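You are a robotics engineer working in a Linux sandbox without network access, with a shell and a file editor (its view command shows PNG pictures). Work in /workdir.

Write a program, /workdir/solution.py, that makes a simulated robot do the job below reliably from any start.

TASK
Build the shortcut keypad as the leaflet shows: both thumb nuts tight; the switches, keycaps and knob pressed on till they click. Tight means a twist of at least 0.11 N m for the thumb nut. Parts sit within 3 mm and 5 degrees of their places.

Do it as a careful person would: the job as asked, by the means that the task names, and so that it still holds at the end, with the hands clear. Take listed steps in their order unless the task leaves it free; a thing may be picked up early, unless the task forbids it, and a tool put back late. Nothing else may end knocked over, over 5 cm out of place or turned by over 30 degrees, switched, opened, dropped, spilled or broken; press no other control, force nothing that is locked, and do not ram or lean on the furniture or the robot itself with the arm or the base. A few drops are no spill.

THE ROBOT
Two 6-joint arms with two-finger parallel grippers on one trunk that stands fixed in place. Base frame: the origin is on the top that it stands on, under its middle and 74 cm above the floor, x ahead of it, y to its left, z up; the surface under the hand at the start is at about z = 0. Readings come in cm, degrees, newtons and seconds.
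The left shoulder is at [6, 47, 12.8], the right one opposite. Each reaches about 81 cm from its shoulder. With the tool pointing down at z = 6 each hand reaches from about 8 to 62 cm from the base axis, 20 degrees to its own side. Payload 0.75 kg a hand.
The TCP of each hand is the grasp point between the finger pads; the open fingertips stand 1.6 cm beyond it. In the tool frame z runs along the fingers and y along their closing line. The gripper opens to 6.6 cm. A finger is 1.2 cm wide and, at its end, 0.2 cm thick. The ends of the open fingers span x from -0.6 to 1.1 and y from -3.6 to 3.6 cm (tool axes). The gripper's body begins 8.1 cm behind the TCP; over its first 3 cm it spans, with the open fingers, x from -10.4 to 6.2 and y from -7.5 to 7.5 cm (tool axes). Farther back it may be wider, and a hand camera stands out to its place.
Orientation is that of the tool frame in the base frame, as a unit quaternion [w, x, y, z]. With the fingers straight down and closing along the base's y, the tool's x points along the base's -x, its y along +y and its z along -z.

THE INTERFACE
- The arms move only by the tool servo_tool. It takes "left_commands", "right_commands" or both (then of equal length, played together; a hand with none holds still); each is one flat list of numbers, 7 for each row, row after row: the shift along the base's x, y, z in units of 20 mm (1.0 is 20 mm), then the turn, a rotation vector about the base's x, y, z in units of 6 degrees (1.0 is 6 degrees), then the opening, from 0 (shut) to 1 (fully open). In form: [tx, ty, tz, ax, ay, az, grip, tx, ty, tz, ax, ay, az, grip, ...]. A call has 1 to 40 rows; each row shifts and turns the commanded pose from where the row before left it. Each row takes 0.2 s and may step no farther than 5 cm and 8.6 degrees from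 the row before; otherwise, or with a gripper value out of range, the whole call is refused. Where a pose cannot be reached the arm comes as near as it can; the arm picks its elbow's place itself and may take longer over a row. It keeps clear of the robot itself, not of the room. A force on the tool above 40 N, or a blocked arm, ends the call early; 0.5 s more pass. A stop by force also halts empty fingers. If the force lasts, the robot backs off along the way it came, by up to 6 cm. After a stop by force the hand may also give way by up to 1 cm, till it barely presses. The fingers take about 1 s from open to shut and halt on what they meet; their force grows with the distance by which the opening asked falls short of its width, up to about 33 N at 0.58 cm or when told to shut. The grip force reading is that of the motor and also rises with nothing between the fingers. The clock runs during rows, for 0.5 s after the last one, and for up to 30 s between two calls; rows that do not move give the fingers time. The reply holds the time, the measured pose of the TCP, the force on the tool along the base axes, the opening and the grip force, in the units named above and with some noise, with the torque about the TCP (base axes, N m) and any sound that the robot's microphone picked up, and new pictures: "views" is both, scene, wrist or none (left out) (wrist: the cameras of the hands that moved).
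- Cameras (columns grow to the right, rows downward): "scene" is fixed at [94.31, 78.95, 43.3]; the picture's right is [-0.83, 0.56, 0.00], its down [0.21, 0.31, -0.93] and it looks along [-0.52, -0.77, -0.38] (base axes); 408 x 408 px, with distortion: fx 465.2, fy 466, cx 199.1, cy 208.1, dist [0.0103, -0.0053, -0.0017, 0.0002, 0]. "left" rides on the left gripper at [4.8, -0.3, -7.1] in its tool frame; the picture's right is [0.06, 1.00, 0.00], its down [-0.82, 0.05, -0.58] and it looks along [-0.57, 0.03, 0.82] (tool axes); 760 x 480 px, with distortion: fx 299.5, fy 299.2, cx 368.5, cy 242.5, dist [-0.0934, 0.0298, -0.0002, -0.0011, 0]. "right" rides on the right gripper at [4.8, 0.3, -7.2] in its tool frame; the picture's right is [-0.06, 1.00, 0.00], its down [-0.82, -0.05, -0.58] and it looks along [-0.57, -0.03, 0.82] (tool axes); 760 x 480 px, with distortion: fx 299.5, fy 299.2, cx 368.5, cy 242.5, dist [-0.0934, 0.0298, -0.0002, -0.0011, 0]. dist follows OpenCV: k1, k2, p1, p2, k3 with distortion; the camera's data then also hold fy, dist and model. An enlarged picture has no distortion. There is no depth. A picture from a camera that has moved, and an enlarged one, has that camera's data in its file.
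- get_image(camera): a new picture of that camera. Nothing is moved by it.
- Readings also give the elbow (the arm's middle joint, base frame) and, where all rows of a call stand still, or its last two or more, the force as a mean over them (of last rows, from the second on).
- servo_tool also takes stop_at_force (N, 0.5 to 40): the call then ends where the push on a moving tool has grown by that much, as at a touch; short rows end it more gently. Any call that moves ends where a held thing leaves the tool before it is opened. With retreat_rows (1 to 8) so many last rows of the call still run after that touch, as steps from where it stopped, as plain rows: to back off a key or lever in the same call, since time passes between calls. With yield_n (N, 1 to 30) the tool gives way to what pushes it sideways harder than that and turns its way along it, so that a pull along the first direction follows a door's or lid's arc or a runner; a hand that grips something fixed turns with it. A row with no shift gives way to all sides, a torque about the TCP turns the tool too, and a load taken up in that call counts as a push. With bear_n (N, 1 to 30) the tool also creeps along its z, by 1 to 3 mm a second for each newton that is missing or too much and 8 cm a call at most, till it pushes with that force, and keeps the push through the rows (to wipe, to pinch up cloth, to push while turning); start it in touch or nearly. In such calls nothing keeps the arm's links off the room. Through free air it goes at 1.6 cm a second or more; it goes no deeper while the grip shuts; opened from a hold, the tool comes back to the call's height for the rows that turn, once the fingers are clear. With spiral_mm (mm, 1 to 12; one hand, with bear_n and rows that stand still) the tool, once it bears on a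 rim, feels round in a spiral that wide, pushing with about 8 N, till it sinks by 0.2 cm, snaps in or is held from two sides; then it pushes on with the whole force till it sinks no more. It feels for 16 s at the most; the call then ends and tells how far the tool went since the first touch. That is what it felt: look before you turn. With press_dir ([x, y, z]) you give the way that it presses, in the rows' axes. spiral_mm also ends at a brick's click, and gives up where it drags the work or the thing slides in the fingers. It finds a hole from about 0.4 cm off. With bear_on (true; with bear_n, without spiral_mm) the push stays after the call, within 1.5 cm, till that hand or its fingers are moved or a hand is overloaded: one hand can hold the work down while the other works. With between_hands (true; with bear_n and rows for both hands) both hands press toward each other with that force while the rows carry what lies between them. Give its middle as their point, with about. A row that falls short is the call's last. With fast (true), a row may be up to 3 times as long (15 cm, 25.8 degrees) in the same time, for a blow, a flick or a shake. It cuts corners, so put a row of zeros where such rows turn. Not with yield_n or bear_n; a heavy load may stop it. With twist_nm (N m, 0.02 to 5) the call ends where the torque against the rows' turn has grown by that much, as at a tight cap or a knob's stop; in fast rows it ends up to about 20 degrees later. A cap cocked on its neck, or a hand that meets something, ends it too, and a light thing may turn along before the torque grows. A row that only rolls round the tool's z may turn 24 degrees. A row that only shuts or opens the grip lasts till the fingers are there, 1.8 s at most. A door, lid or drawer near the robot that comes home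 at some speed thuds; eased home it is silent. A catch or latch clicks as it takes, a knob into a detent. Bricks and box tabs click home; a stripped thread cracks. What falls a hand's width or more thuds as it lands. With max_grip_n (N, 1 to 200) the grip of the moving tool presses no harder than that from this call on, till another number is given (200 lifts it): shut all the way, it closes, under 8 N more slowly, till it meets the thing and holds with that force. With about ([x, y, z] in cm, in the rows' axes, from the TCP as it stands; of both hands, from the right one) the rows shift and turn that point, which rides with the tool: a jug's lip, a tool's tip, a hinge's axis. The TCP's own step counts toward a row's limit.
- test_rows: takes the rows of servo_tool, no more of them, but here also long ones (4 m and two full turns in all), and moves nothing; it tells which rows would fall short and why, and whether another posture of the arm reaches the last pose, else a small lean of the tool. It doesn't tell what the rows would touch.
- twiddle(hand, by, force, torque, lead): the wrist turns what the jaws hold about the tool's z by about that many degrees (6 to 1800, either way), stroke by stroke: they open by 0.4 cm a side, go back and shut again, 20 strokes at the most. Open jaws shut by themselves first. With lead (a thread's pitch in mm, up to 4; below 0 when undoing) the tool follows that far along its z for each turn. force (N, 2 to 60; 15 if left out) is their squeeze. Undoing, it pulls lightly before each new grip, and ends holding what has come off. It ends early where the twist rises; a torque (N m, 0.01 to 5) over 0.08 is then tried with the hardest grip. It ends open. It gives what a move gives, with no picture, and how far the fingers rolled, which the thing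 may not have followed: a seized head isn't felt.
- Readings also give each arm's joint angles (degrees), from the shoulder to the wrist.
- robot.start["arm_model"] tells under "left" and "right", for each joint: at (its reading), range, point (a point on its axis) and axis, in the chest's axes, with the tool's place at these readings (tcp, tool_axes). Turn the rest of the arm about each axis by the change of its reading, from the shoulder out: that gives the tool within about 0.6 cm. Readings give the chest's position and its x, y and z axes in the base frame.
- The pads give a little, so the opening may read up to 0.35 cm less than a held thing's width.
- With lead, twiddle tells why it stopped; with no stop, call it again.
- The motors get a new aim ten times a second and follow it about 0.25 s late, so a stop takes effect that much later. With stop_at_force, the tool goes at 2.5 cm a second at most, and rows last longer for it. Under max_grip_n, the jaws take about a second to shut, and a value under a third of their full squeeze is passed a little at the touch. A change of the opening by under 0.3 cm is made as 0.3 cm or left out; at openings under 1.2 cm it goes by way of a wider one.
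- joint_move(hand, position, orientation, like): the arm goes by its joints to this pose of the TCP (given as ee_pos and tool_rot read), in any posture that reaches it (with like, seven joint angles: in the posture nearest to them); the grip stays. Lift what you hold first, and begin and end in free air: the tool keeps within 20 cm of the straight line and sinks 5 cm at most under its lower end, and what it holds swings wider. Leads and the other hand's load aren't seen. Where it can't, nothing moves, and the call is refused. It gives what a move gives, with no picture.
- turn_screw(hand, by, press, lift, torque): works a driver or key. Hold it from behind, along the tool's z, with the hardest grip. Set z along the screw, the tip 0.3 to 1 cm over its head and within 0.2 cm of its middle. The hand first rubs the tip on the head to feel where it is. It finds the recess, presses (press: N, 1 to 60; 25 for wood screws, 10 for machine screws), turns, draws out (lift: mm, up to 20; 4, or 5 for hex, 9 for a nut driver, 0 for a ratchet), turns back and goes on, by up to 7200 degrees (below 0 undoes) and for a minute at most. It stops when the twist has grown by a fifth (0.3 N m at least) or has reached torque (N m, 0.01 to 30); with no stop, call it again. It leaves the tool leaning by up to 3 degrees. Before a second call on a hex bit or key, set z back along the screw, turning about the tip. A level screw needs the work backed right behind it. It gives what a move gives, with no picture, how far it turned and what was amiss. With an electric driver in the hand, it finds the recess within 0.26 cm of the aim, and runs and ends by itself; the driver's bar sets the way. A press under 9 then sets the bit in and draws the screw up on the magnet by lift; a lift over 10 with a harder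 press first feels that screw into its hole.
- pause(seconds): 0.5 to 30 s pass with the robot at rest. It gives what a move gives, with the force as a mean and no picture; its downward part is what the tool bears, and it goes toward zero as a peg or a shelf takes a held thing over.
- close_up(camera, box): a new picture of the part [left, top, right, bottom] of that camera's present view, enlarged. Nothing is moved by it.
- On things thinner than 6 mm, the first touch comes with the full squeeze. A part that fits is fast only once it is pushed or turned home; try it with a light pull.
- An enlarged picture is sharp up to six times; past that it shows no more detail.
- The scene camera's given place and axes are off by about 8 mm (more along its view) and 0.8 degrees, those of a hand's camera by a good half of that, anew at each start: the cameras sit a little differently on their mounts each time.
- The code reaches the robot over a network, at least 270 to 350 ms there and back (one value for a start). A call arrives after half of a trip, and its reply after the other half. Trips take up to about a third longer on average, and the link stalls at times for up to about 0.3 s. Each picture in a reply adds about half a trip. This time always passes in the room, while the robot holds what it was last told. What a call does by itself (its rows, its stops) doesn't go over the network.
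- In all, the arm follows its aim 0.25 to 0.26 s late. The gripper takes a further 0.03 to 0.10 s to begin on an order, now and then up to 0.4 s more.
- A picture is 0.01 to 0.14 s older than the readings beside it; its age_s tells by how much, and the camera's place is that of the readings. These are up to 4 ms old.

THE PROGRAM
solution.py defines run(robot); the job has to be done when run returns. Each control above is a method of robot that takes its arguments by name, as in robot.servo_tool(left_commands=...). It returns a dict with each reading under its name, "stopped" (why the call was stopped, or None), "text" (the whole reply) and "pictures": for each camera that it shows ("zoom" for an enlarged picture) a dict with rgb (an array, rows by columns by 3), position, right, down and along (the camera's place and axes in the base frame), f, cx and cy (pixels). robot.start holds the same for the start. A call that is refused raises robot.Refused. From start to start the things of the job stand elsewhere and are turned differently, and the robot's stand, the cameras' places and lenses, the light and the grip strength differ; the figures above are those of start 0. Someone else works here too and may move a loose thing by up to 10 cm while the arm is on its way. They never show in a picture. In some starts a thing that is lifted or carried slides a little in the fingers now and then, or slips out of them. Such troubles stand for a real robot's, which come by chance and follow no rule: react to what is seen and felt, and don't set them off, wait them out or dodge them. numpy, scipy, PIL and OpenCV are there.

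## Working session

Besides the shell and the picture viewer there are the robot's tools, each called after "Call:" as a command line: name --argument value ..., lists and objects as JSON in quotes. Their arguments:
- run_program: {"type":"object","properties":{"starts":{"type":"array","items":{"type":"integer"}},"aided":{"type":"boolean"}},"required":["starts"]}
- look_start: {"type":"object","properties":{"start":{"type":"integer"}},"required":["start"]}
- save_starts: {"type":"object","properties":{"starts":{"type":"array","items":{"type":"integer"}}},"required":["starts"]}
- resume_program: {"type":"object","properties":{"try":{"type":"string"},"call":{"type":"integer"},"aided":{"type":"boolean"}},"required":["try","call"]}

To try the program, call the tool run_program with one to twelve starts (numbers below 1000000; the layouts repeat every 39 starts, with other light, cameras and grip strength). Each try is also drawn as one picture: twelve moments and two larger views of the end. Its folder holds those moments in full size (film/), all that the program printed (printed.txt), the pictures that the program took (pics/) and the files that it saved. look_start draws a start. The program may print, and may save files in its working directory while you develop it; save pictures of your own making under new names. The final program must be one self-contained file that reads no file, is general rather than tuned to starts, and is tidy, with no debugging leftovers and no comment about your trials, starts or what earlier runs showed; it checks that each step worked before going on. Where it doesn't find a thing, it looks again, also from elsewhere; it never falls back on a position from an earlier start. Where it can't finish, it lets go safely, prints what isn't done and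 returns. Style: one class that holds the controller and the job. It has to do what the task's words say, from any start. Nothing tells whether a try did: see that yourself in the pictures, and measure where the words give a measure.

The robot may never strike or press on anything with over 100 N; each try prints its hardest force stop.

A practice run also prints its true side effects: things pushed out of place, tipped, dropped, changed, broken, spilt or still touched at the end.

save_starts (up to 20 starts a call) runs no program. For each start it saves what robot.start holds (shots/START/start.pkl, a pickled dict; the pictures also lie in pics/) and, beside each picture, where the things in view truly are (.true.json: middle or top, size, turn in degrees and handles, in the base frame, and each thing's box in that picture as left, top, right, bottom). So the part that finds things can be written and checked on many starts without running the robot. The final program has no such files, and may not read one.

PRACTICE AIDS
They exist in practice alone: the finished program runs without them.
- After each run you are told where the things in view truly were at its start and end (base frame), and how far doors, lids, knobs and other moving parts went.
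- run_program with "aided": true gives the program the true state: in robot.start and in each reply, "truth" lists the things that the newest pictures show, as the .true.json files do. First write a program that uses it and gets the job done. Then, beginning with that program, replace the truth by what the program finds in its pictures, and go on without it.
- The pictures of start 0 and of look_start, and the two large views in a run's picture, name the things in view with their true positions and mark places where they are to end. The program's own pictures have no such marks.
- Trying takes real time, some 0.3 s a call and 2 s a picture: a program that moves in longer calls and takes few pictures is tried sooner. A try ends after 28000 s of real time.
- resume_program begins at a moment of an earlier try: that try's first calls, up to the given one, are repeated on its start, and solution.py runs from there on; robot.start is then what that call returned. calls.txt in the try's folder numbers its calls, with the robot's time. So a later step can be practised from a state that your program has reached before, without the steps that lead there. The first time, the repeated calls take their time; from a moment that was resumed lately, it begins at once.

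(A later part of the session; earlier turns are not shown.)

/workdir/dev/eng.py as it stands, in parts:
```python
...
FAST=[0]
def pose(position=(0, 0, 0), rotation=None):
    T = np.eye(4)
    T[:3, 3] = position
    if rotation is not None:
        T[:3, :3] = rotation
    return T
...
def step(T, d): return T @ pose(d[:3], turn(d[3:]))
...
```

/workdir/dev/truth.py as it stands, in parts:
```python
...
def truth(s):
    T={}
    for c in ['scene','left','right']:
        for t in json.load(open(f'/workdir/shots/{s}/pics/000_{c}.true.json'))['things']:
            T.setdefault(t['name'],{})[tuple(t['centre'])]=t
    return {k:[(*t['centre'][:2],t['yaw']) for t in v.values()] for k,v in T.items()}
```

```bash
mkdir -p /workdir/src; cd /workdir/src; cat > a_geometry.py <<'E'
"""Builds the shortcut keypad with two arms, finding every part by fitting its shape to the hand cameras' pictures.

Lengths are in cm. A pose is a 4 x 4 matrix. A part's frame lies in the middle of its underside, with z up and,
for the long parts, x toward the knob's end.
"""
from types import SimpleNamespace as Record

import cv2
import numpy as np
from numpy.linalg import inv, norm
from scipy.spatial import ConvexHull
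from scipy.spatial.transform import Rotation

UP = np.array([0, 0, 1.0])
DOWN = np.diag([-1.0, 1, -1])


# ---------------------------------------------------------------- poses

def turn(vector):
    """The rotation matrix of a rotation vector."""
    return cv2.Rodrigues(np.asarray(vector, float))[0]


def turn_of(rotation):
    return Rotation.from_matrix(rotation).as_rotvec()


def pose(position=(0, 0, 0), rotation=None):
    matrix = np.eye(4)
    matrix[:3, 3] = position
    if rotation is not None:
        matrix[:3, :3] = rotation
    return matrix


def flat(x=0.0, y=0.0, z=0.0, yaw=0.0):
    return pose((x, y, z), turn(UP * np.radians(yaw)))


def yaw_of(frame):
    return np.degrees(np.arctan2(frame[1, 0] - frame[0, 1], frame[0, 0] + frame[1, 1]))


def lean_of(frame):
    return np.degrees(np.arccos(np.clip(abs(frame[2, 2]), 0, 1)))


def raised(frame, height):
    return pose(UP * height) @ frame


def carry(frame, points):
    return np.asarray(points, float) @ frame[:3, :3].T + frame[:3, 3]


def between(first, second):
    """Shift and turn from one pose to another, in the first one's axes."""
    change = inv(first) @ second
    return np.r_[change[:3, 3], turn_of(change[:3, :3])]


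def stepped(frame, change):
    return frame @ pose(change[:3], turn(change[3:]))


def wrap(angle, period=360):
    return (angle + period / 2) % period - period / 2


def righting(axis):
    """The smallest rotation vector that stands an axis upright."""
    across = np.cross(axis, UP)
    return across * np.arctan2(norm(across), axis[2]) / (norm(across) + 1e-12)


def facing(yaw, tilt=0.0):
    """A tool pointing down whose camera looks toward yaw; a positive tilt swings the wrist that way too."""
    return turn(UP * np.radians(yaw)) @ turn((0, np.radians(tilt), 0)) @ DOWN


# ---------------------------------------------------------------- the arm

UPPER_ARM, FOREARM, HAND_LENGTH = np.array([5.955, 0, 30]), 30.0, 19.97
FULL_OPENING = 6.6
ROLL_LIMIT = 166


def chain(shoulder, joints):
    """The tool's pose and the Jacobian at these joint angles."""
    links = (UP * 0, UPPER_ARM, UP * FOREARM, UP * 0, UP * 0, UP * HAND_LENGTH)
    rotation, point, points, axes = np.eye(3), shoulder, [], []
    for axis, angle, link in zip(np.eye(3)[[2, 1, 1, 2, 1, 2]], joints, links):
        points.append(point)
        axes.append(rotation @ axis)
        rotation = rotation @ turn(axis * angle)
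        point = point + rotation @ link
    return pose(point, rotation), np.vstack([np.cross(axes, point - np.array(points)).T, np.transpose(axes)])


def arm_angles(wrist):
    """Waist, shoulder and elbow angles for wrist positions measured from the shoulder."""
    upper, crook = norm(UPPER_ARM), np.arctan2(UPPER_ARM[0], UPPER_ARM[2])
    x, y, z = np.moveaxis(wrist, -1, 0)
    bend = np.arccos(np.clip((x * x + y * y + z * z - upper ** 2 - FOREARM ** 2) / (2 * upper * FOREARM), -1, 0.995))
    rise = np.arctan2(np.hypot(x, y), z) - np.arctan2(FOREARM * np.sin(bend), upper + FOREARM * np.cos(bend))
    return np.arctan2(y, x), rise - crook, bend + crook


def joints_for(shoulder, tool):
    waist, rise, bend = arm_angles(tool[:3, 3] - HAND_LENGTH * tool[:3, 2] - shoulder)
    rest = (turn(UP * waist) @ turn((0, rise + bend, 0))).T @ tool[:3, :3]
    return np.array([waist, rise, bend, np.arctan2(rest[1, 2], rest[0, 2]), np.arccos(rest[2, 2]),
                     np.arctan2(rest[2, 1], -rest[2, 0])])


E
cat > b_shapes.py <<'E'
# ---------------------------------------------------------------- shapes: lists of convex solids and flat marks

def oblong(length, width, z, x=0.0, y=0.0):
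    return np.array([(x + a * length / 2, y + b * width / 2, z) for a, b in ((1, 1), (-1, 1), (-1, -1), (1, -1))])


def circle(diameter, z, x=0.0, y=0.0, sides=24):
    angle = (np.arange(sides) + 0.5) * 2 * np.pi / sides
    return np.c_[x + diameter / 2 * np.cos(angle), y + diameter / 2 * np.sin(angle), np.full(sides, float(z))]


def rounded(length, width, radius, z):
    corner = circle(2 * radius, z, sides=16)
    return corner + np.sign(corner) * (length / 2 - radius, width / 2 - radius, 0)


def solid(paint, *rings, creases=False, hollow=False, silent=False):
    """The hull of some rings. Each edge holds its ends, its two faces' normals and a point on its inner side."""
    points = np.vstack(rings)
    hull = ConvexHull(points)
    normals = hull.equations[:, :3]
    edges = [(*points[np.delete(corners, k)], normals[i], normals[j], points.mean(0))
             for i, (corners, neighbours) in enumerate(zip(hull.simplices, hull.neighbors))
             for k, j in enumerate(neighbours) if i < j and normals[i] @ normals[j] < 0.9999]
    return Record(paint=paint, planes=np.unique(hull.equations.round(5), axis=0), points=points, creases=creases,
                  hollow=hollow, edges=np.array(edges)[:0 if silent else None])


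def block(paint, xs, ys, zs, **options):
    return solid(paint, [(x, y, z) for x in xs for y in ys for z in zs], **options)


def mark(paint, ring, hole=False, creases=False):
    middle = ring.mean(0)
    edges = [(a, b, UP, UP * creases, a + b - middle if hole else middle) for a, b in zip(ring, np.roll(ring, -1, 0))]
    return Record(paint=paint, planes=None, points=ring, creases=creases, edges=np.array(edges))


STUDS = ((8.6, 0.5), (-8.6, 0.5))
KEYS = dict(red=-5.4, yellow=-3.0, green=-0.6, blue=1.8)
DIAL = 5.08
STUD_TOP, PLATE_TOP, TRAY_FLOOR = 3.15, 2.2, 0.45


def case_shape():
    pieces = [block('purple', (-10.19, 10.19), (-2.69, 2.69), (0.12, 0.32))]
    for x, y in STUDS:
        end = np.sign(x)
        pieces += [block('purple', (end * 9.81, end * 10.19), (-2.69, 2.69), (0.12, 1.7), creases=True),
                   block('purple', (end * 5.57, end * 5.84), (-1.14, 1.14), (0.32, 0.84), creases=True),
                   solid('purple', circle(1.4, 0.32, x, y, 12), circle(1.4, 1.53, x, y, 12)),
                   solid('grey', *(circle(d, z, x, y, 12) for d, z in ((0.6, 1.53), (0.6, 2.93), (0.35, STUD_TOP))))]
        for side in (-1, 1):
            pieces += [block('purple', (end * 1.62, end * 9.81), (side * 2.31, side * 2.69), (0.12, 1.7), creases=True),
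                       block('purple', (end * 3.63, end * 5.57), (side * 0.87, side * 1.14), (0.32, 0.84), creases=True)]
    return pieces


def board_shape():
    return [block('green', (-9.58, 9.58), (-2.13, 2.13), (0, 0.15)),
            *(mark('green', circle(0.67, 0.15, x, y, 12), hole=True) for x, y in STUDS),
            *(mark('green', circle(0.27, 0.15, x, 0, 8), hole=True) for x in KEYS.values()),
            solid('grey', oblong(1.12, 1.12, 0.15, DIAL), oblong(1.12, 1.12, 0.95, DIAL)),
            solid('grey', circle(0.6, 0.95, DIAL, 0, 12), circle(0.6, 1.78, DIAL, 0, 12))]


def plate_shape():
    return [block('white', (-10.2, 10.2), (-2.7, 2.7), (0, 0.5), silent=True), mark('white', oblong(20.4, 5.4, 0.5)),
            *(mark('white', oblong(1.42, 1.42, 0.5, x), hole=True) for x in (*KEYS.values(), DIAL)),
            *(mark('white', circle(0.66, 0.5, x, y, 12), hole=True) for x, y in STUDS)]


def finger_shape(side):
    """One finger about its inner face: the blade that shows as an outline, and the knuckle that only hides things."""
    blade = np.vstack([oblong(1.0, 0.175, 1.6, 0.333, 0.08), oblong(4.96, 2.61, -5.4, -0.29, 2.025)])
    knuckle = [(x, y, z) for x in (-3, 2.3) for y, z in ((1.3, -1.2), (4, -2), (5, -7), (1.3, -7))]
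    return [solid('dark', blade * (1, side, 1)), solid('dark', np.multiply(knuckle, (1, side, 1)), silent=True)]


FINGERS = {side: finger_shape(side) for side in (-1, 1)}
FINGERTIP, PAD_MIDDLE = 1.6, 0.33
SHAPES = dict(
    case=case_shape(), board=board_shape(), plate=plate_shape(),
    weight=[solid('brass', oblong(11, 1.6, 0), oblong(11, 1.6, 0.85), oblong(10.7, 1.3, 1.0))],
    tray=[solid('grey', rounded(23.4, 21.4, 1.27, 0), rounded(24, 22, 1.27, 1.16), hollow=True)],
    nut=[solid('dark', circle(2.44, 0), circle(2.44, 1.27))],
    knob=[solid('orange', circle(2.38, 0), circle(2.38, 1.59), circle(2.06, 1.7))],
    switch=[solid('dark', oblong(1.35, 1.35, 0), oblong(1.35, 1.35, 0.5)),
            solid('dark', oblong(1.558, 1.558, 0.5), oblong(1.558, 1.558, 0.834), oblong(1.243, 1.243, 1.105), creases=True),
            mark('red', oblong(0.72, 0.72, 1.13)), block('red', (-0.2, 0.2), (-0.2, 0.2), (1.1, 1.5), silent=True)],
    **{colour: [solid(colour, oblong(1.766, 1.766, 0), oblong(1.766, 1.766, 0.79), oblong(1.446, 1.446, 1.172), creases=True)]
       for colour in KEYS})


def jaws(tool, opening):
    return [(shape, tool @ flat(0, side * opening / 2)) for side, shape in FINGERS.items()]


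E
cat > c_vision.py <<'E'
# ---------------------------------------------------------------- pictures

HUES = dict(purple=(268, 30), green=(140, 35), red=(0, 17), yellow=(47, 14), blue=(200, 25), orange=(26, 12), brass=(40, 22))


def view_of(picture):
    rgb = cv2.GaussianBlur(picture['rgb'].astype(np.float32) / 255, (0, 0), 0.7)
    lens = np.array([[picture['f'], 0, picture['cx']], [0, picture.get('fy', picture['f']), picture['cy']], [0, 0, 1]])
    axes = Rotation.from_matrix(np.transpose([picture['right'], picture['down'], picture['along']])).as_matrix()
    return Record(rgb=rgb, hsv=cv2.cvtColor(rgb, cv2.COLOR_RGB2HSV), lens=lens, maps={}, blockers=[],
                  dist=np.array(picture.get('dist', np.zeros(5)), float), pose=pose(picture['position'], axes))


def likeness(paint, hsv):
    """Grows by about one from the surroundings to a surface of this paint."""
    hue, saturation, value = np.moveaxis(hsv, -1, 0)
    if paint in HUES:
        middle, span = HUES[paint]
        return (np.clip(2.5 - 1.5 * np.abs(wrap(hue - middle)) / span, 0, 1)
                * np.clip((saturation - 0.22) / 0.15, 0, 1) * np.clip(value / 0.06 - 1, 0, 1))
    if paint == 'dark':
        return -1.4 * np.log(value + 0.03)
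    if paint == 'grey':
        return np.clip((0.36 - saturation) / 0.15, 0, 1) * np.clip(value / 0.1 - 1, 0, 1)
    return 2 * np.log(value * (1 - saturation) + 0.05)


def paint_map(view, paint):
    if paint not in view.maps:
        view.maps[paint] = likeness(paint, view.hsv).astype(np.float32)
    return view.maps[paint]


def project(view, points):
    """Pixels of points given in the camera's frame."""
    x, y = (points[:, :2] / np.maximum(points[:, 2:], 0.3)).T
    k1, k2, p1, p2, k3 = view.dist
    r = np.minimum(x * x + y * y, 4)
    scale = 1 + r * (k1 + r * (k2 + r * k3))
    bent = np.c_[x * scale + 2 * p1 * x * y + p2 * (r + 2 * x * x), y * scale + p1 * (r + 2 * y * y) + 2 * p2 * x * y]
    return bent * np.diag(view.lens)[:2] + view.lens[:2, 2]


def rays(view, pixels):
    pixels = np.asarray(pixels, float).reshape(-1, 1, 2)
    plain = cv2.undistortPointsIter(pixels, view.lens, view.dist, None, None, (cv2.TERM_CRITERIA_COUNT, 12, 0))[:, 0]
    return np.c_[plain, np.ones(len(plain))]


def in_frame(view, pixels, border=4):
    return (pixels > border).all(-1) & (pixels < np.array(view.rgb.shape[1::-1]) - 1 - border).all(-1)


def lookup(image, pixels):
    pixels = pixels.astype(np.float32)
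    return cv2.remap(image, pixels[..., 0], pixels[..., 1], cv2.INTER_LINEAR, borderMode=cv2.BORDER_REPLICATE)


def first_hits(directions, bodies):
    """Depth, body number and paint of the first solid that each ray from the camera meets."""
    depth, owner = np.full(len(directions), np.inf), np.full(len(directions), -1)
    paint = np.full(len(directions), '', 'U8')
    for index, (shape, place) in enumerate(bodies):
        local, eye = directions @ place[:3, :3], inv(place)[:3, 3]
        for piece in shape:
            if piece.planes is not None:
                slope = piece.planes[:, :3] @ local.T + 1e-12
                reach = -(piece.planes[:, :3] @ eye + piece.planes[:, 3])[:, None] / slope
                enter, leave = np.where(slope < 0, reach, 0).max(0), np.where(slope > 0, reach, np.inf).min(0)
                surface = leave if piece.hollow else enter
                hit = (enter < leave) & (surface < depth)
                depth[hit], owner[hit], paint[hit] = surface[hit], index, piece.paint
    return depth, owner, paint


def outline(view, bodies, others, spacing=5.0):
    """Points along the visible edges of some bodies, with their pixels and outward normals in the picture."""
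    parts = []
    for index, (shape, place) in enumerate(bodies):
        eye = inv(place)[:3, 3]
        for piece in shape:
            start, end, first, second, inner = piece.edges.transpose(1, 0, 2)
            front = [((eye - start) * normal).sum(1) > 0 for normal in (first, second)]
            crease = front[0] & front[1] & piece.creases & ((first * second).sum(1) < 0.95)
            use = (front[0] != front[1]) | crease
            start, end, inner = (carry(place, points[use]) for points in (start, end, inner))
            count = np.clip(norm(project(view, start) - project(view, end), axis=1) / spacing, 1, 80).astype(int)
            k = np.repeat(np.arange(len(start)), count)
            share = (np.arange(len(k)) - np.repeat(np.cumsum(count) - count, count) + 0.5) / count[k]
            parts.append((start[k] + share[:, None] * (end - start)[k], (end - start)[k], inner[k], crease[use][k],
                          *(np.full(len(k), value) for value in (index, piece.planes is None, piece.paint))))
    columns = [np.concatenate(column) for column in zip(*parts)]
    shown = (columns[0][:, 2] > 1) & in_frame(view, project(view, columns[0]))
    if not shown.any():
        return None
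    point, along, inner, crease, owner, marked, paint = (column[shown] for column in columns)
    at = project(view, point)
    tangent = project(view, point + 1e-3 * along) - at
    normal = tangent[:, ::-1] * (1, -1) / (norm(tangent, axis=1, keepdims=True) + 1e-12)
    normal *= np.sign(((at - project(view, point + 1e-3 * (inner - point))) * normal).sum(1))[:, None]
    hits = first_hits(rays(view, np.vstack([at - 2.5 * normal, at, at + 3 * normal])), [*bodies, *others])
    depth, whose, seen = (hit.reshape(3, -1) for hit in hits)
    free = depth > point[:, 2] - 0.05
    keep = free[1] & (whose[0] == owner) & (free[2] | (whose[2] == owner))
    keep &= crease | marked | ((seen[0] == paint) & (seen[2] != paint))
    if not (keep & ~crease).any():
        return None
    return Record(point=point[keep], at=at[keep], normal=normal[keep], paint=paint[keep], crease=crease[keep])


def painted(view, samples, pixels):
    found = np.zeros(pixels.shape[:-1], np.float32)
    for paint in set(samples.paint):
        rows = samples.paint == paint
        found[rows] = lookup(paint_map(view, paint), pixels[rows])
    return found


def best_shift(view, samples, reach):
    """The shift of a whole outline that best puts its paints inside it and other colours outside."""
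    grid = np.arange(-20, 21) * reach / 20
    shifts = np.stack(np.meshgrid(grid, grid), -1).reshape(-1, 2)
    at, gap = samples.at[:, None] + shifts, (2 + reach / 12) * samples.normal[:, None]
    score = np.clip(painted(view, samples, at - gap) - painted(view, samples, at + gap), -1, 1)[~samples.crease].mean(0)
    score = cv2.GaussianBlur(score.reshape(41, 41), (0, 0), 1).ravel()
    return shifts[np.argmax(score - 0.04 * (shifts ** 2).sum(1) / reach ** 2)]


def edge_offsets(view, samples, reach):
    """For each outline point: how far along its normal the picture shows a fitting edge, and how clearly."""
    steps = np.arange(-reach - 2.5, reach + 2.51, 0.5)
    at = samples.at[:, None] + steps[:, None] * samples.normal[:, None]
    aside = 1.5 * samples.normal[:, None, ::-1] * (1, -1)
    rgb = sum(lookup(view.rgb, at + k * aside) for k in (-1, 0, 1)) / 3
    like = painted(view, samples, at)
    slope = norm(rgb[:, 6:-2] - rgb[:, 2:-6], axis=2)
    middle = slope[:, 1:-1]
    drop = np.where(samples.crease[:, None], 0.5 * (reach < 5), np.minimum(like[:, :-10] - like[:, 10:], 1))
    peaks = (middle >= slope[:, :-2]) & (middle > slope[:, 2:])
    score = np.sqrt(middle) * drop * peaks * (1 - 0.5 * (steps[5:-5] / reach) ** 2)
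    best, rows = score.argmax(1), np.arange(len(score))
    before, peak, after = (slope[rows, best + k] for k in range(3))
    offset = steps[5 + best] + 0.25 * np.clip((before - after) / (before - 2 * peak + after - 1e-9), -1, 1)
    return offset, np.clip(score[rows, best] / 0.2, 0, 1) * (score[rows, best] > 0.04)


def fit(view, group, guess, spread, others=(), search=0, reaches=(12, 8, 5, 3, 2.5, 2), prior=None):
    """Lays a rigid group of (shape, place) onto the picture's edges; all poses are in the camera's frame.

    spread tells how far the prior may be off, in cm and degrees along the group's axes. The result's share is the
    part of the outline that the picture confirms.
    """
    prior = guess if prior is None else prior
    stiffness = np.diag(1 / np.r_[spread[:3], np.radians(spread[3:])] ** 2)
    place = guess
    for reach in (0,) * bool(search) + tuple(reaches):
        samples = outline(view, [(shape, place @ at) for shape, at in group], others)
        if samples is None:
            return Record(pose=guess, share=0.0, count=0, samples=None)
        if reach:
            offset, trust = edge_offsets(view, samples, reach)
        else:
            offset, trust = samples.normal @ best_shift(view, samples, search), np.ones(len(samples.at))
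        goal, local = samples.at + offset[:, None] * samples.normal, carry(inv(place), samples.point)
        scale, softening = (max(reach / 3, 0.6), 2 if reach < 5 else 1) if reach else (4, 0)

        def miss(frame):
            return ((project(view, carry(frame, local)) - goal) * samples.normal).sum(1)

        for _ in range(4):
            errors = miss(place)
            slopes = np.transpose([(miss(stepped(place, change)) - errors) / 1e-4 for change in np.eye(6) * 1e-4])
            weight = trust / (1 + (errors / scale) ** 2) ** softening / (2 * scale) ** 2
            curvature = slopes.T * weight @ slopes + stiffness
            pull = slopes.T @ (weight * errors) + stiffness @ between(prior, place)
            place = stepped(place, -np.linalg.solve(curvature, pull))
    samples.good = (trust > 0) & (np.abs(miss(place)) < 1.2)
    return Record(pose=place, share=samples.good[~samples.crease].mean(), count=int(samples.good.sum()), samples=samples,
                  doubt=np.sqrt(np.diag(inv(curvature))))


E
cat > d_control.py <<'E'
# ---------------------------------------------------------------- the controller and the job

PLAY = np.radians([0.3, 0.9, 0.7, 0.5, 0.5, 0.4])


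class Setback(Exception):
    """A step has not worked."""


class KeypadBuilder:
    def __init__(self, robot):
        self.robot, self.reply = robot, robot.start
        self.arms = {name: self.new_arm(name) for name in ('left', 'right')}
        self.left, self.right = self.arms.values()

    # ------------------------------------------------------------ readings

    def new_arm(self, name):
        shoulder = np.add(self.reply['chest position'], self.reply['arm_model'][name]['point'][1])
        arm = Record(name=name, shoulder=shoulder, grip=1.0, twist=np.zeros(3), lift=0.0, seen_from=None, held=None,
                     play=np.r_[PLAY, np.zeros(6)], doubt=np.diag(np.r_[PLAY / 2, np.radians([0.1] * 6), [0] * 6] ** 2))
        self.forget_aim(arm, 0.2)
        view = view_of(self.reply['pictures'][name])
        arm.mount = inv(self.read(arm)) @ view.pose
        arm.eye = self.find_fingers(view, inv(arm.mount), self.opening(arm))
        return arm

    def call(self, control, **arguments):
        self.reply = {**self.reply, **getattr(self.robot, control)(**arguments)}
        return self.reply

    def read(self, arm):
        w, x, y, z = self.reply[arm.name + '_tool_rot']
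        return pose(self.reply[arm.name + '_ee_pos'], Rotation.from_quat([x, y, z, w]).as_matrix())

    def opening(self, arm):
        return self.reply[arm.name + '_opening']

    @staticmethod
    def heading(arm, frame):
        x, y, _ = frame[:3, 3] - arm.shoulder
        return np.degrees(np.arctan2(y, x))

    def corrected(self, arm, frame, sense=1):
        """Where the tool truly is at a reading (or, with sense -1, what is read at a true pose)."""
        twist = flat(yaw=self.heading(arm, frame))[:3, :3] @ arm.twist
        return pose(frame[:3, 3] + sense * arm.lift * UP, turn(sense * twist) @ frame[:3, :3])

    def tool(self, arm):
        return self.corrected(arm, self.read(arm))

    # ------------------------------------------------------------ moving

    def forget_aim(self, arm, shift=0.6):
        """The commanded pose is only known to lie near the reading; the next moves tell where."""
        arm.aim = self.read(arm)
        arm.doubt[12:], arm.doubt[:, 12:] = 0, 0
        arm.doubt[12:, 12:] = np.diag(np.r_[[shift] * 3, np.radians([1.0] * 3)] ** 2)

    def waypoints(self, arm, start, goal, pace):
        """Poses along the straight line, easing in and out, rolling the way that the wrist allows."""
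        ends = []
        for frame in (start, goal):
            tilt = righting(-frame[:3, 2])
            heading = self.heading(arm, frame)
            ends.append(np.r_[frame[:3, 3], tilt, heading + wrap(yaw_of(turn(tilt) @ frame[:3, :3] @ DOWN) - heading)])
        change = ends[1] - ends[0]
        angle = np.hypot(np.degrees(norm(change[3:6])), change[6])
        count = int(max(norm(change[:3]) / pace, angle / 7, 2 * norm(change[:3]) ** 0.5 - 1.5)) + 1
        speed = np.minimum(np.minimum(np.arange(1, count + 3), np.arange(count + 2, 0, -1)) ** 1.5, 4)
        states = ends[0] + (np.cumsum(speed) / speed.sum())[:, None] * change
        return [pose(state[:3], turn(-state[3:6]) @ facing(state[6])) for state in states]

    def send(self, arm, aims, **options):
        """Plays a list of commanded poses, splitting steps that are too long."""
        rows = []
        for aim in aims:
            shift, twist = aim[:3, 3] - arm.aim[:3, 3], np.degrees(turn_of(aim[:3, :3] @ arm.aim[:3, :3].T))
            count = int(max(norm(shift) / 4.9, norm(twist) / 8.5)) + 1
            rows += [[*(shift / 2 / count), *(twist / 6 / count), arm.grip]] * count
            arm.aim = aim
        for first in range(0, len(rows), 40):
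            commands = [float(value) for row in rows[first:first + 40] for value in row]
            if self.call('servo_tool', **{arm.name + '_commands': commands}, **options)['stopped']:
                self.forget_aim(arm)
                return False
        return True

    def move(self, arm, *goals, pace=2.5, touching=False):
        """Moves the tool through these true poses, leading each joint by the play that its friction causes."""
        start = self.read(arm)
        joints = joints_for(arm.shoulder, start)
        lead, sense, aims = joints_for(arm.shoulder, arm.aim) - joints, np.zeros(6), []
        first = joints
        for goal in goals:
            goal = self.spare_wrist(arm, joints, self.corrected(arm, goal, -1))
            for waypoint in self.waypoints(arm, start, goal, pace):
                wanted = joints_for(arm.shoulder, waypoint)
                sense = np.where(np.abs(wanted - joints) > 2e-5, np.sign(wanted - joints), sense)
                joints = wanted
                aims.append(chain(arm.shoulder, joints + np.where(sense, sense * arm.play[:6] - arm.play[6:], lead))[0])
            start = goal
        done = self.send(arm, aims + aims[-1:])
        if done and not touching:
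            self.learn_play(arm, first, sense)
        return done

    @staticmethod
    def spare_wrist(arm, joints, goal):
        """Leaves the two tilting joints at rest where they would hardly move, for their play blurs a fine step."""
        change = joints_for(arm.shoulder, goal) - joints
        idle = [k for k in (3, 4) if abs(change[k]) < np.radians(0.35)]
        slopes = chain(arm.shoulder, joints + change)[1][[0, 1, 2, 5]]
        change[[0, 1, 2, 5]] += np.linalg.solve(slopes[:, [0, 1, 2, 5]], slopes[:, idle] @ change[idle])
        change[idle] = 0
        return chain(arm.shoulder, joints + change)[0]

    def learn_play(self, arm, before, sense):
        """A Kalman filter on each joint's play and droop, and on the error of the commanded pose as reckoned."""
        tool = self.read(arm)
        joints = joints_for(arm.shoulder, tool)
        travel = np.degrees(norm((joints - before)[1:5]))
        arm.doubt[:12, :12] += np.diag(np.r_[[0.01] * 6, 0.005, [0.02] * 5] ** 2) * np.radians(1) ** 2 * (1 + travel)
        axes = np.eye(6)
        axes[3:, 3:] = tool[:3, :3]
        moved = (sense != 0) & (np.abs(joints - before) > np.radians(0.06))
        slopes = np.c_[-np.diag(sense), np.eye(6), np.linalg.solve(chain(arm.shoulder, joints)[1], axes)][moved]
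        surprise = (joints - joints_for(arm.shoulder, arm.aim))[moved] - slopes[:, :12] @ arm.play
        noise = np.diag(np.radians([0.06, 0.08, 0.1, 0.1, 0.1, 0.1])[moved] ** 2)
        gain = arm.doubt @ slopes.T @ inv(slopes @ arm.doubt @ slopes.T + noise)
        change = gain @ surprise
        arm.doubt -= gain @ slopes @ arm.doubt
        arm.play += change[:12]
        arm.play[:6] = np.clip(arm.play[:6], PLAY / 5, PLAY * 2.5)
        arm.aim = pose(arm.aim[:3, 3] + change[12:15], arm.aim[:3, :3] @ turn(change[15:]))

    def settle(self, arm, goal, tolerance=0.03, tries=4, pace=1.0):
        """Moves till the readings put the tool at the goal."""
        for _ in range(tries):
            miss = between(goal, self.tool(arm))
            if norm(miss[:3]) < tolerance and abs(miss[5]) < tolerance / 8 and norm(miss[3:]) < np.radians(0.8):
                break
            self.move(arm, goal, pace=pace)

    def set_opening(self, arm, width, **options):
        arm.grip = float(np.clip(width / FULL_OPENING, 0, 1))
        self.send(arm, [arm.aim] * 2, **options)
        return self.opening(arm)

    # ------------------------------------------------------------ seeing

    @staticmethod
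    def find_fingers(view, guess, opening):
        """The tool's pose in its camera's frame, from the fingers' outlines."""
        spread = np.array([0.5, 0.5, 0.7, 0.4, 0.4, 0.4])
        rough = fit(view, jaws(np.eye(4), opening), guess, spread, search=36, reaches=(16, 12, 8, 5))
        return fit(view, jaws(np.eye(4), opening), rough.pose, spread, reaches=(5, 3, 2), prior=guess).pose

    def look(self, arm, around=None, width=None):
        """A picture from a hand's camera, enlarged to a field so many cm wide around a point if one is given."""
        if around is None:
            view = view_of(self.robot.get_image(camera=arm.name)['pictures'][arm.name])
        else:
            whole = view_of(self.robot.start['pictures'][arm.name])
            point = carry(arm.eye @ inv(self.tool(arm)), [around])
            size = np.array(whole.rgb.shape[1::-1])
            half = size / 2 * np.clip(width * whole.lens[0, 0] / point[0, 2] / size[0], 0.2, 0.9)
            middle = np.clip(project(whole, point)[0], half, size - half)
            box = [int(value) for value in (*(middle - half), *(middle + half))]
            view = view_of(self.robot.close_up(camera=arm.name, box=box)['pictures']['zoom'])
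        view.arm, view.reading = arm, view.pose @ inv(arm.mount)
        view.blockers = jaws(arm.eye, self.opening(arm))
        view.pose = self.corrected(arm, view.reading) @ inv(arm.eye)
        return view

    def level(self, view, group, guess, slack=1.0, others=()):
        """Fits a large thing that lies flat, and corrects the hand's tilt and height by it."""
        arm = view.arm
        doubt = 3.0
        if arm.seen_from is not None:
            change = between(arm.seen_from, view.reading)
            tilted = np.degrees(norm(arm.seen_from[:3, 2] - view.reading[:3, 2]))
            doubt = min(doubt, 0.3 + 0.03 * norm(change[:3]) + 0.05 * tilted + 0.3 * abs(change[5]))
        found = self.locate(view, group, guess, np.array([slack, slack, 0.25 * doubt, doubt, doubt, 4 * slack]), others)
        if found.share > 0.55 and found.count > 40:
            tool = self.corrected(arm, view.reading)
            twist = turn(righting(found.place[:3, 2])) @ tool[:3, :3] @ view.reading[:3, :3].T
            arm.twist = flat(yaw=-self.heading(arm, tool))[:3, :3] @ turn_of(twist)
            arm.lift += guess[2, 3] - (self.corrected(arm, view.reading) @ inv(arm.eye) @ found.pose)[2, 3]
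            arm.seen_from = view.reading
            view.pose = self.corrected(arm, view.reading) @ inv(arm.eye)
            found.place = view.pose @ found.pose
        return found

    def locate(self, view, group, guess, spread, others=()):
        """Fits a group near its guessed place in the room."""
        to_camera = inv(view.pose)
        start = to_camera @ guess
        search = np.clip(2 * max(spread[:3]) * view.lens[0, 0] / norm(start[:3, 3]), 6, 120)
        reaches = [reach for reach in (30, 20, 12, 8) if reach < 0.7 * search] + [5, 3, 2.5, 2]
        others = view.blockers + [(shape, to_camera @ place) for shape, place in others]
        found = fit(view, group, start, spread, others, search, reaches)
        found.place = view.pose @ found.pose
        return found

E
cat > dev_hooks.py <<'E'


# ================= development only
import pickle, time, os
np.set_printoptions(precision=2, suppress=True, linewidth=220)
LOG = []
COUNT = [0]
def draw(v, *fits, scale=1):
    im = cv2.resize((v.rgb[..., ::-1] * 255).astype(np.uint8), None, fx=scale, fy=scale, interpolation=cv2.INTER_CUBIC)
    for f in fits:
        s = f.samples
        if s is None: continue
        for p, g in zip(s.at, s.good):
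            cv2.circle(im, tuple((((p + .5) * scale - .5) * 16).round().astype(int)), 14, (0, 255, 255) if g else (0, 0, 255), -1, cv2.LINE_AA, 4)
    return im
def shot(v, tag, *fits):
    COUNT[0] += 1
    cv2.imwrite(f'v{COUNT[0]:03d}_{tag}.jpg', draw(v, *fits), [1, 92])
def six(T):
    return np.r_[T[:3, 3], np.degrees(turn_of(T[:3, :3]))]
def dsix(A, B):
    return np.r_[B[:3, 3] - A[:3, 3], np.degrees(turn_of(B[:3, :3] @ A[:3, :3].T))]
class Spy:
    def __init__(s, robot): s.r = robot; s.start = robot.start; s.Refused = robot.Refused; s.n = 0; s.truth = robot.start.get('truth')
    def __getattr__(s, name):
        def f(**k):
            r = getattr(s.r, name)(**k); s.n += 1
            LOG.append((name, k, {a: b for a, b in r.items() if a != 'pictures'}))
            if r.get('truth') and r.get('pictures'): s.truth = r['truth']
            if name not in ('get_image', 'close_up'):
                extra = {a: b for a, b in r.items() if a not in s.start and 'mean force' not in a and 'joints allow' not in a}
                if extra or r['stopped']: print('   !', s.n, name, r['t'], r['stopped'], extra)
            return r
        return f
def things(truth):
    T = {}
    for t in (truth['things'] if isinstance(truth, dict) else truth): T.setdefault(t['name'], []).append(t)
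    return T
E
cat > ../dev/mk.sh <<'E'
#!/bin/bash
# usage: mk.sh exp.py  -> solution.py with dev hooks
cd /workdir/src; cat [a-z]_*.py dev_hooks.py "$@" > ../solution.py; python3 -m py_compile ../solution.py && wc -l ../solution.py
E
chmod +x ../dev/mk.sh
cat > x1.py <<'E'
def run(robot):
    robot = Spy(robot); b = KeypadBuilder(robot); rng = np.random.default_rng(0)
    print(str(robot.truth)[:300])
    def mv(arm, goal, tag='', **k):
        a0 = arm.aim; b.move(arm, goal, **k); T = b.tool(arm)
        print(tag, b.reply['t'], goal[:3, 3], 'err', dsix(goal, T), 'w', np.degrees(arm.play[:6]), 'g', np.degrees(arm.play[6:]), 'F', b.reply[arm.name + '_contact_force'])
    for arm, P in ((b.right, (44, -8, 7)), (b.left, (30, 29, 7))):
        s = b.tool(arm); mv(arm, pose(s[:3, 3] + (8, 0, 0), s[:3, :3]))
        mv(arm, pose((P[0], P[1], 18), facing(0)))
        P = np.array(P, float); R = facing(-90, 15) if arm is b.right else facing(0)
        mv(arm, pose(P, R))
        for k in range(6):
            mv(arm, pose(P + (rng.normal(0, 1), rng.normal(0, 1), 2), R), 'up', pace=1)
            mv(arm, pose(P, R), 'down', pace=1)
            Q = P + rng.normal(0, .12, 3) * (1, 1, 0)
            mv(arm, pose(Q, R), ' fine', pace=1)
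            mv(arm, pose(Q, R), ' again', pace=1)
            mv(arm, pose(Q - (0, 0, .5), R), ' sink', pace=1)
        if arm is b.right: mv(arm, pose((42, -25, 15), facing(0)))
    arm = b.left
    b.set_opening(arm, 0, max_grip_n=8); print('open', b.opening(arm))
    for P in ((30, 29), (35, 5)):
        mv(arm, pose((*P, 7), facing(0)))
        mv(arm, pose((*P, 3), facing(0)))
        for z in np.r_[np.arange(2.5, -1.6, -.5), -1, 0, 1, 2, 3]:
            mv(arm, pose((*P, z), facing(0)), 'press', touching=True)
            print('      dq', np.degrees(joints_for(arm.shoulder, arm.aim) - joints_for(arm.shoulder, b.read(arm))), b.reply['left_moment'], b.read(arm)[:3, 3])
            if abs(b.reply['left_contact_force'][2]) > 28: break
        mv(arm, pose((*P, 2.5), facing(0)), touching=True)
        mv(arm, pose((*P, 2.0), facing(0)), touching=True)
        for n in (10, 25):
            r = b.call('servo_tool', left_commands=[0, 0, 0, 0, 0, 0, 0] * 15, bear_n=n, press_dir=[0, 0, -1]); print(r['text'])
        b.forget_aim(arm)
        mv(arm, pose((*P, 4), facing(0)), 'after'); mv(arm, pose((*P, 7), facing(0)), 'after')
    pickle.dump(LOG, open('log.pkl', 'wb'))
E
../dev/mk.sh x1.py
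```

```text
673 ../solution.py
```

Call:
run_program --starts '[1]' --aided true

```text
start 1: the program ran to its end; ended at 196 s after 96 calls; force stops 2, the hardest at 43 N; side effects: none; picture: runs/006_start1/film.png
truly, at the start (base frame, cm): keypad case middle [43.8, -1.9, 1.6], turned 89.0 degrees; brass weight middle [52.7, -28.0, 0.9], turned 90.0 degrees; keypad board middle [46.7, -27.9, 2.0], turned 90.0 degrees; switch plate middle [39.5, -27.9, 1.5], turned 90.0 degrees; thumb nut middle [53.6, 17.3, 1.1], turned 93.0 degrees; thumb nut middle [53.2, 23.8, 1.1], turned 93.0 degrees; key switch middle [47.7, 16.4, 1.2], turned 93.0 degrees; key switch middle [47.4, 21.4, 1.2], turned 93.0 degrees; key switch middle [47.1, 26.4, 1.2], turned 93.0 degrees; key switch middle [46.8, 31.4, 1.2], turned 93.0 degrees; red keycap middle [41.3, 26.1, 1.0], turned 93.0 degrees; yellow keycap middle [41.9, 16.1, 1.0], turned 93.0 degrees; green keycap middle [41.0, 31.0, 1.0], turned 93.0 degrees; blue keycap middle [41.6, 21.1, 1.0], turned 93.0 degrees; volume knob middle [52.8, 30.8, 1.3], turned 93.0 degrees; leaflet middle [16.0, 0.8, 13.3], turned 90.0 degrees
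truly, at the end (base frame, cm): keypad case middle [43.8, -1.9, 1.6], turned 89.0 degrees; brass weight middle [52.7, -28.0, 0.9], turned 90.0 degrees; keypad board middle [46.7, -27.9, 2.0], turned 90.0 degrees; switch plate middle [39.5, -27.9, 1.5], turned 90.0 degrees; thumb nut middle [53.6, 17.3, 1.1], turned 93.0 degrees; thumb nut middle [53.2, 23.8, 1.1], turned 93.0 degrees; key switch middle [47.7, 16.4, 1.2], turned 93.0 degrees; key switch middle [47.4, 21.4, 1.2], turned 93.0 degrees; key switch middle [47.1, 26.4, 1.2], turned 93.0 degrees; key switch middle [46.8, 31.4, 1.2], turned 93.0 degrees; red keycap middle [41.3, 26.1, 1.0], turned 93.0 degrees; yellow keycap middle [41.9, 16.1, 1.0], turned 93.0 degrees; green keycap middle [41.0, 31.0, 1.0], turned 93.0 degrees; blue keycap middle [41.6, 21.1, 1.0], turned 93.0 degrees; volume knob middle [52.8, 30.8, 1.3], turned 93.0 degrees; keypad board tray middle [45.9, -27.9, 0.7], turned 90.0 degrees
5.  5.  2.] err [ 0.29 -0.36  0.84 -0.8  -0.69 -0.11] w [0.06 0.64 0.31 0.2  0.21 0.08] g [-0.04  0.63  0.58 -0.1  -0.18 -0.24] F [3.5, -4.0, 3.4]
   ! 93 servo_tool 187.9 None {'stops so far': '2, the hardest at 43 N'}
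t: 187.9
left_ee_pos: [35.3, 4.66, 1.79]
left_tool_rot: [0.008, 0.001, 1.0, -0.01]
left_contact_force: [0.7, 0.0, 14.3]
left_mean force: [0.89, -1.07, 11.68]
left_moment: [0.35, 0.27, -0.01]
left_opening: 0.0
left_finger_force: 0.0
left_joint angles: [55.4, 37.8, 0.0, 73.9, 0.0, 66.9, 55.2]
left_elbow: [19.1, 27.98, 32.89]
right_ee_pos: [42.06, -25.11, 16.27]
right_tool_rot: [0.011, -0.001, 1.0, 0.01]
right_contact_force: [-0.4, -0.5, 0.7]
right_mean force: [-0.7, -0.18, -0.13]
right_moment: [0.02, -0.03, -0.01]
right_opening: 6.6
right_finger_force: 0.1
right_joint angles: [31.1, 11.8, 0.0, 87.2, 0.4, 79.3, 30.8]
right_elbow: [16.3, -40.8, 40.89]
left joints allow a turn about the tool's z of: [230.0, -120.0]
chest position: [-0.0, 0.02, 12.79]
chest axes: [[1.0, 0.0, 0.0002], [0.0, 1.0, 0.0], [-0.0002, 0.0, 1.0]]
stops so far: 2, the hardest at 43 N
   ! 94 servo_tool 191.8 None {'stops so far': '2, the hardest at 43 N'}
t: 191.8
left_ee_pos: [35.29, 4.66, 1.79]
left_tool_rot: [0.011, 0.003, 1.0, -0.014]
left_contact_force: [-5.3, 7.7, 28.9]
left_mean force: [-4.06, 6.47, 26.58]
left_moment: [0.55, 0.53, -0.09]
left_opening: 0.02
left_finger_force: 0.7
left_joint angles: [55.4, 37.5, 0.0, 74.5, 0.0, 66.1, 55.0]
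left_elbow: [19.11, 28.1, 33.01]
right_ee_pos: [42.07, -25.11, 16.27]
right_tool_rot: [0.011, -0.001, 1.0, 0.01]
right_contact_force: [-0.2, -0.1, 0.3]
right_mean force: [-0.3, -0.14, -0.04]
right_moment: [0.01, 0.0, -0.01]
right_opening: 6.6
right_finger_force: 0.1
right_joint angles: [31.1, 11.8, 0.0, 87.2, 0.4, 79.3, 30.8]
right_elbow: [16.3, -40.8, 40.89]
left joints allow a turn about the tool's z of: [230.0, -120.0]
chest position: [-0.0, 0.02, 12.79]
chest axes: [[1.0, 0.0, 0.0003], [0.0, 1.0, 0.0001], [-0.0003, -0.0001, 1.0]]
stops so far: 2, the hardest at 43 N
   ! 95 servo_tool 193.7 None {'stops so far': '2, the hardest at 43 N'}
after 193.7 [35.  5.  4.] err [ 0.08 -0.07 -1.21  0.11  0.11 -0.23] w [0.06 0.68 0.32 0.2  0.22 0.08] g [-0.03  0.72  0.6  -0.12 -0.18 -0.23] F [-5.8, 9.4, -2.7]
   ! 96 servo_tool 195.8 None {'stops so far': '2, the hardest at 43 N'}
after 195.8 [35.  5.  7.] err [-0.08  0.22 -1.53  1.49  0.92 -0.23] w [0.06 0.92 0.39 0.2  0.23 0.08] g [-0.01  1.32  0.84 -0.19 -0.21 -0.2 ] F [-2.0, 1.8, -6.6]
```

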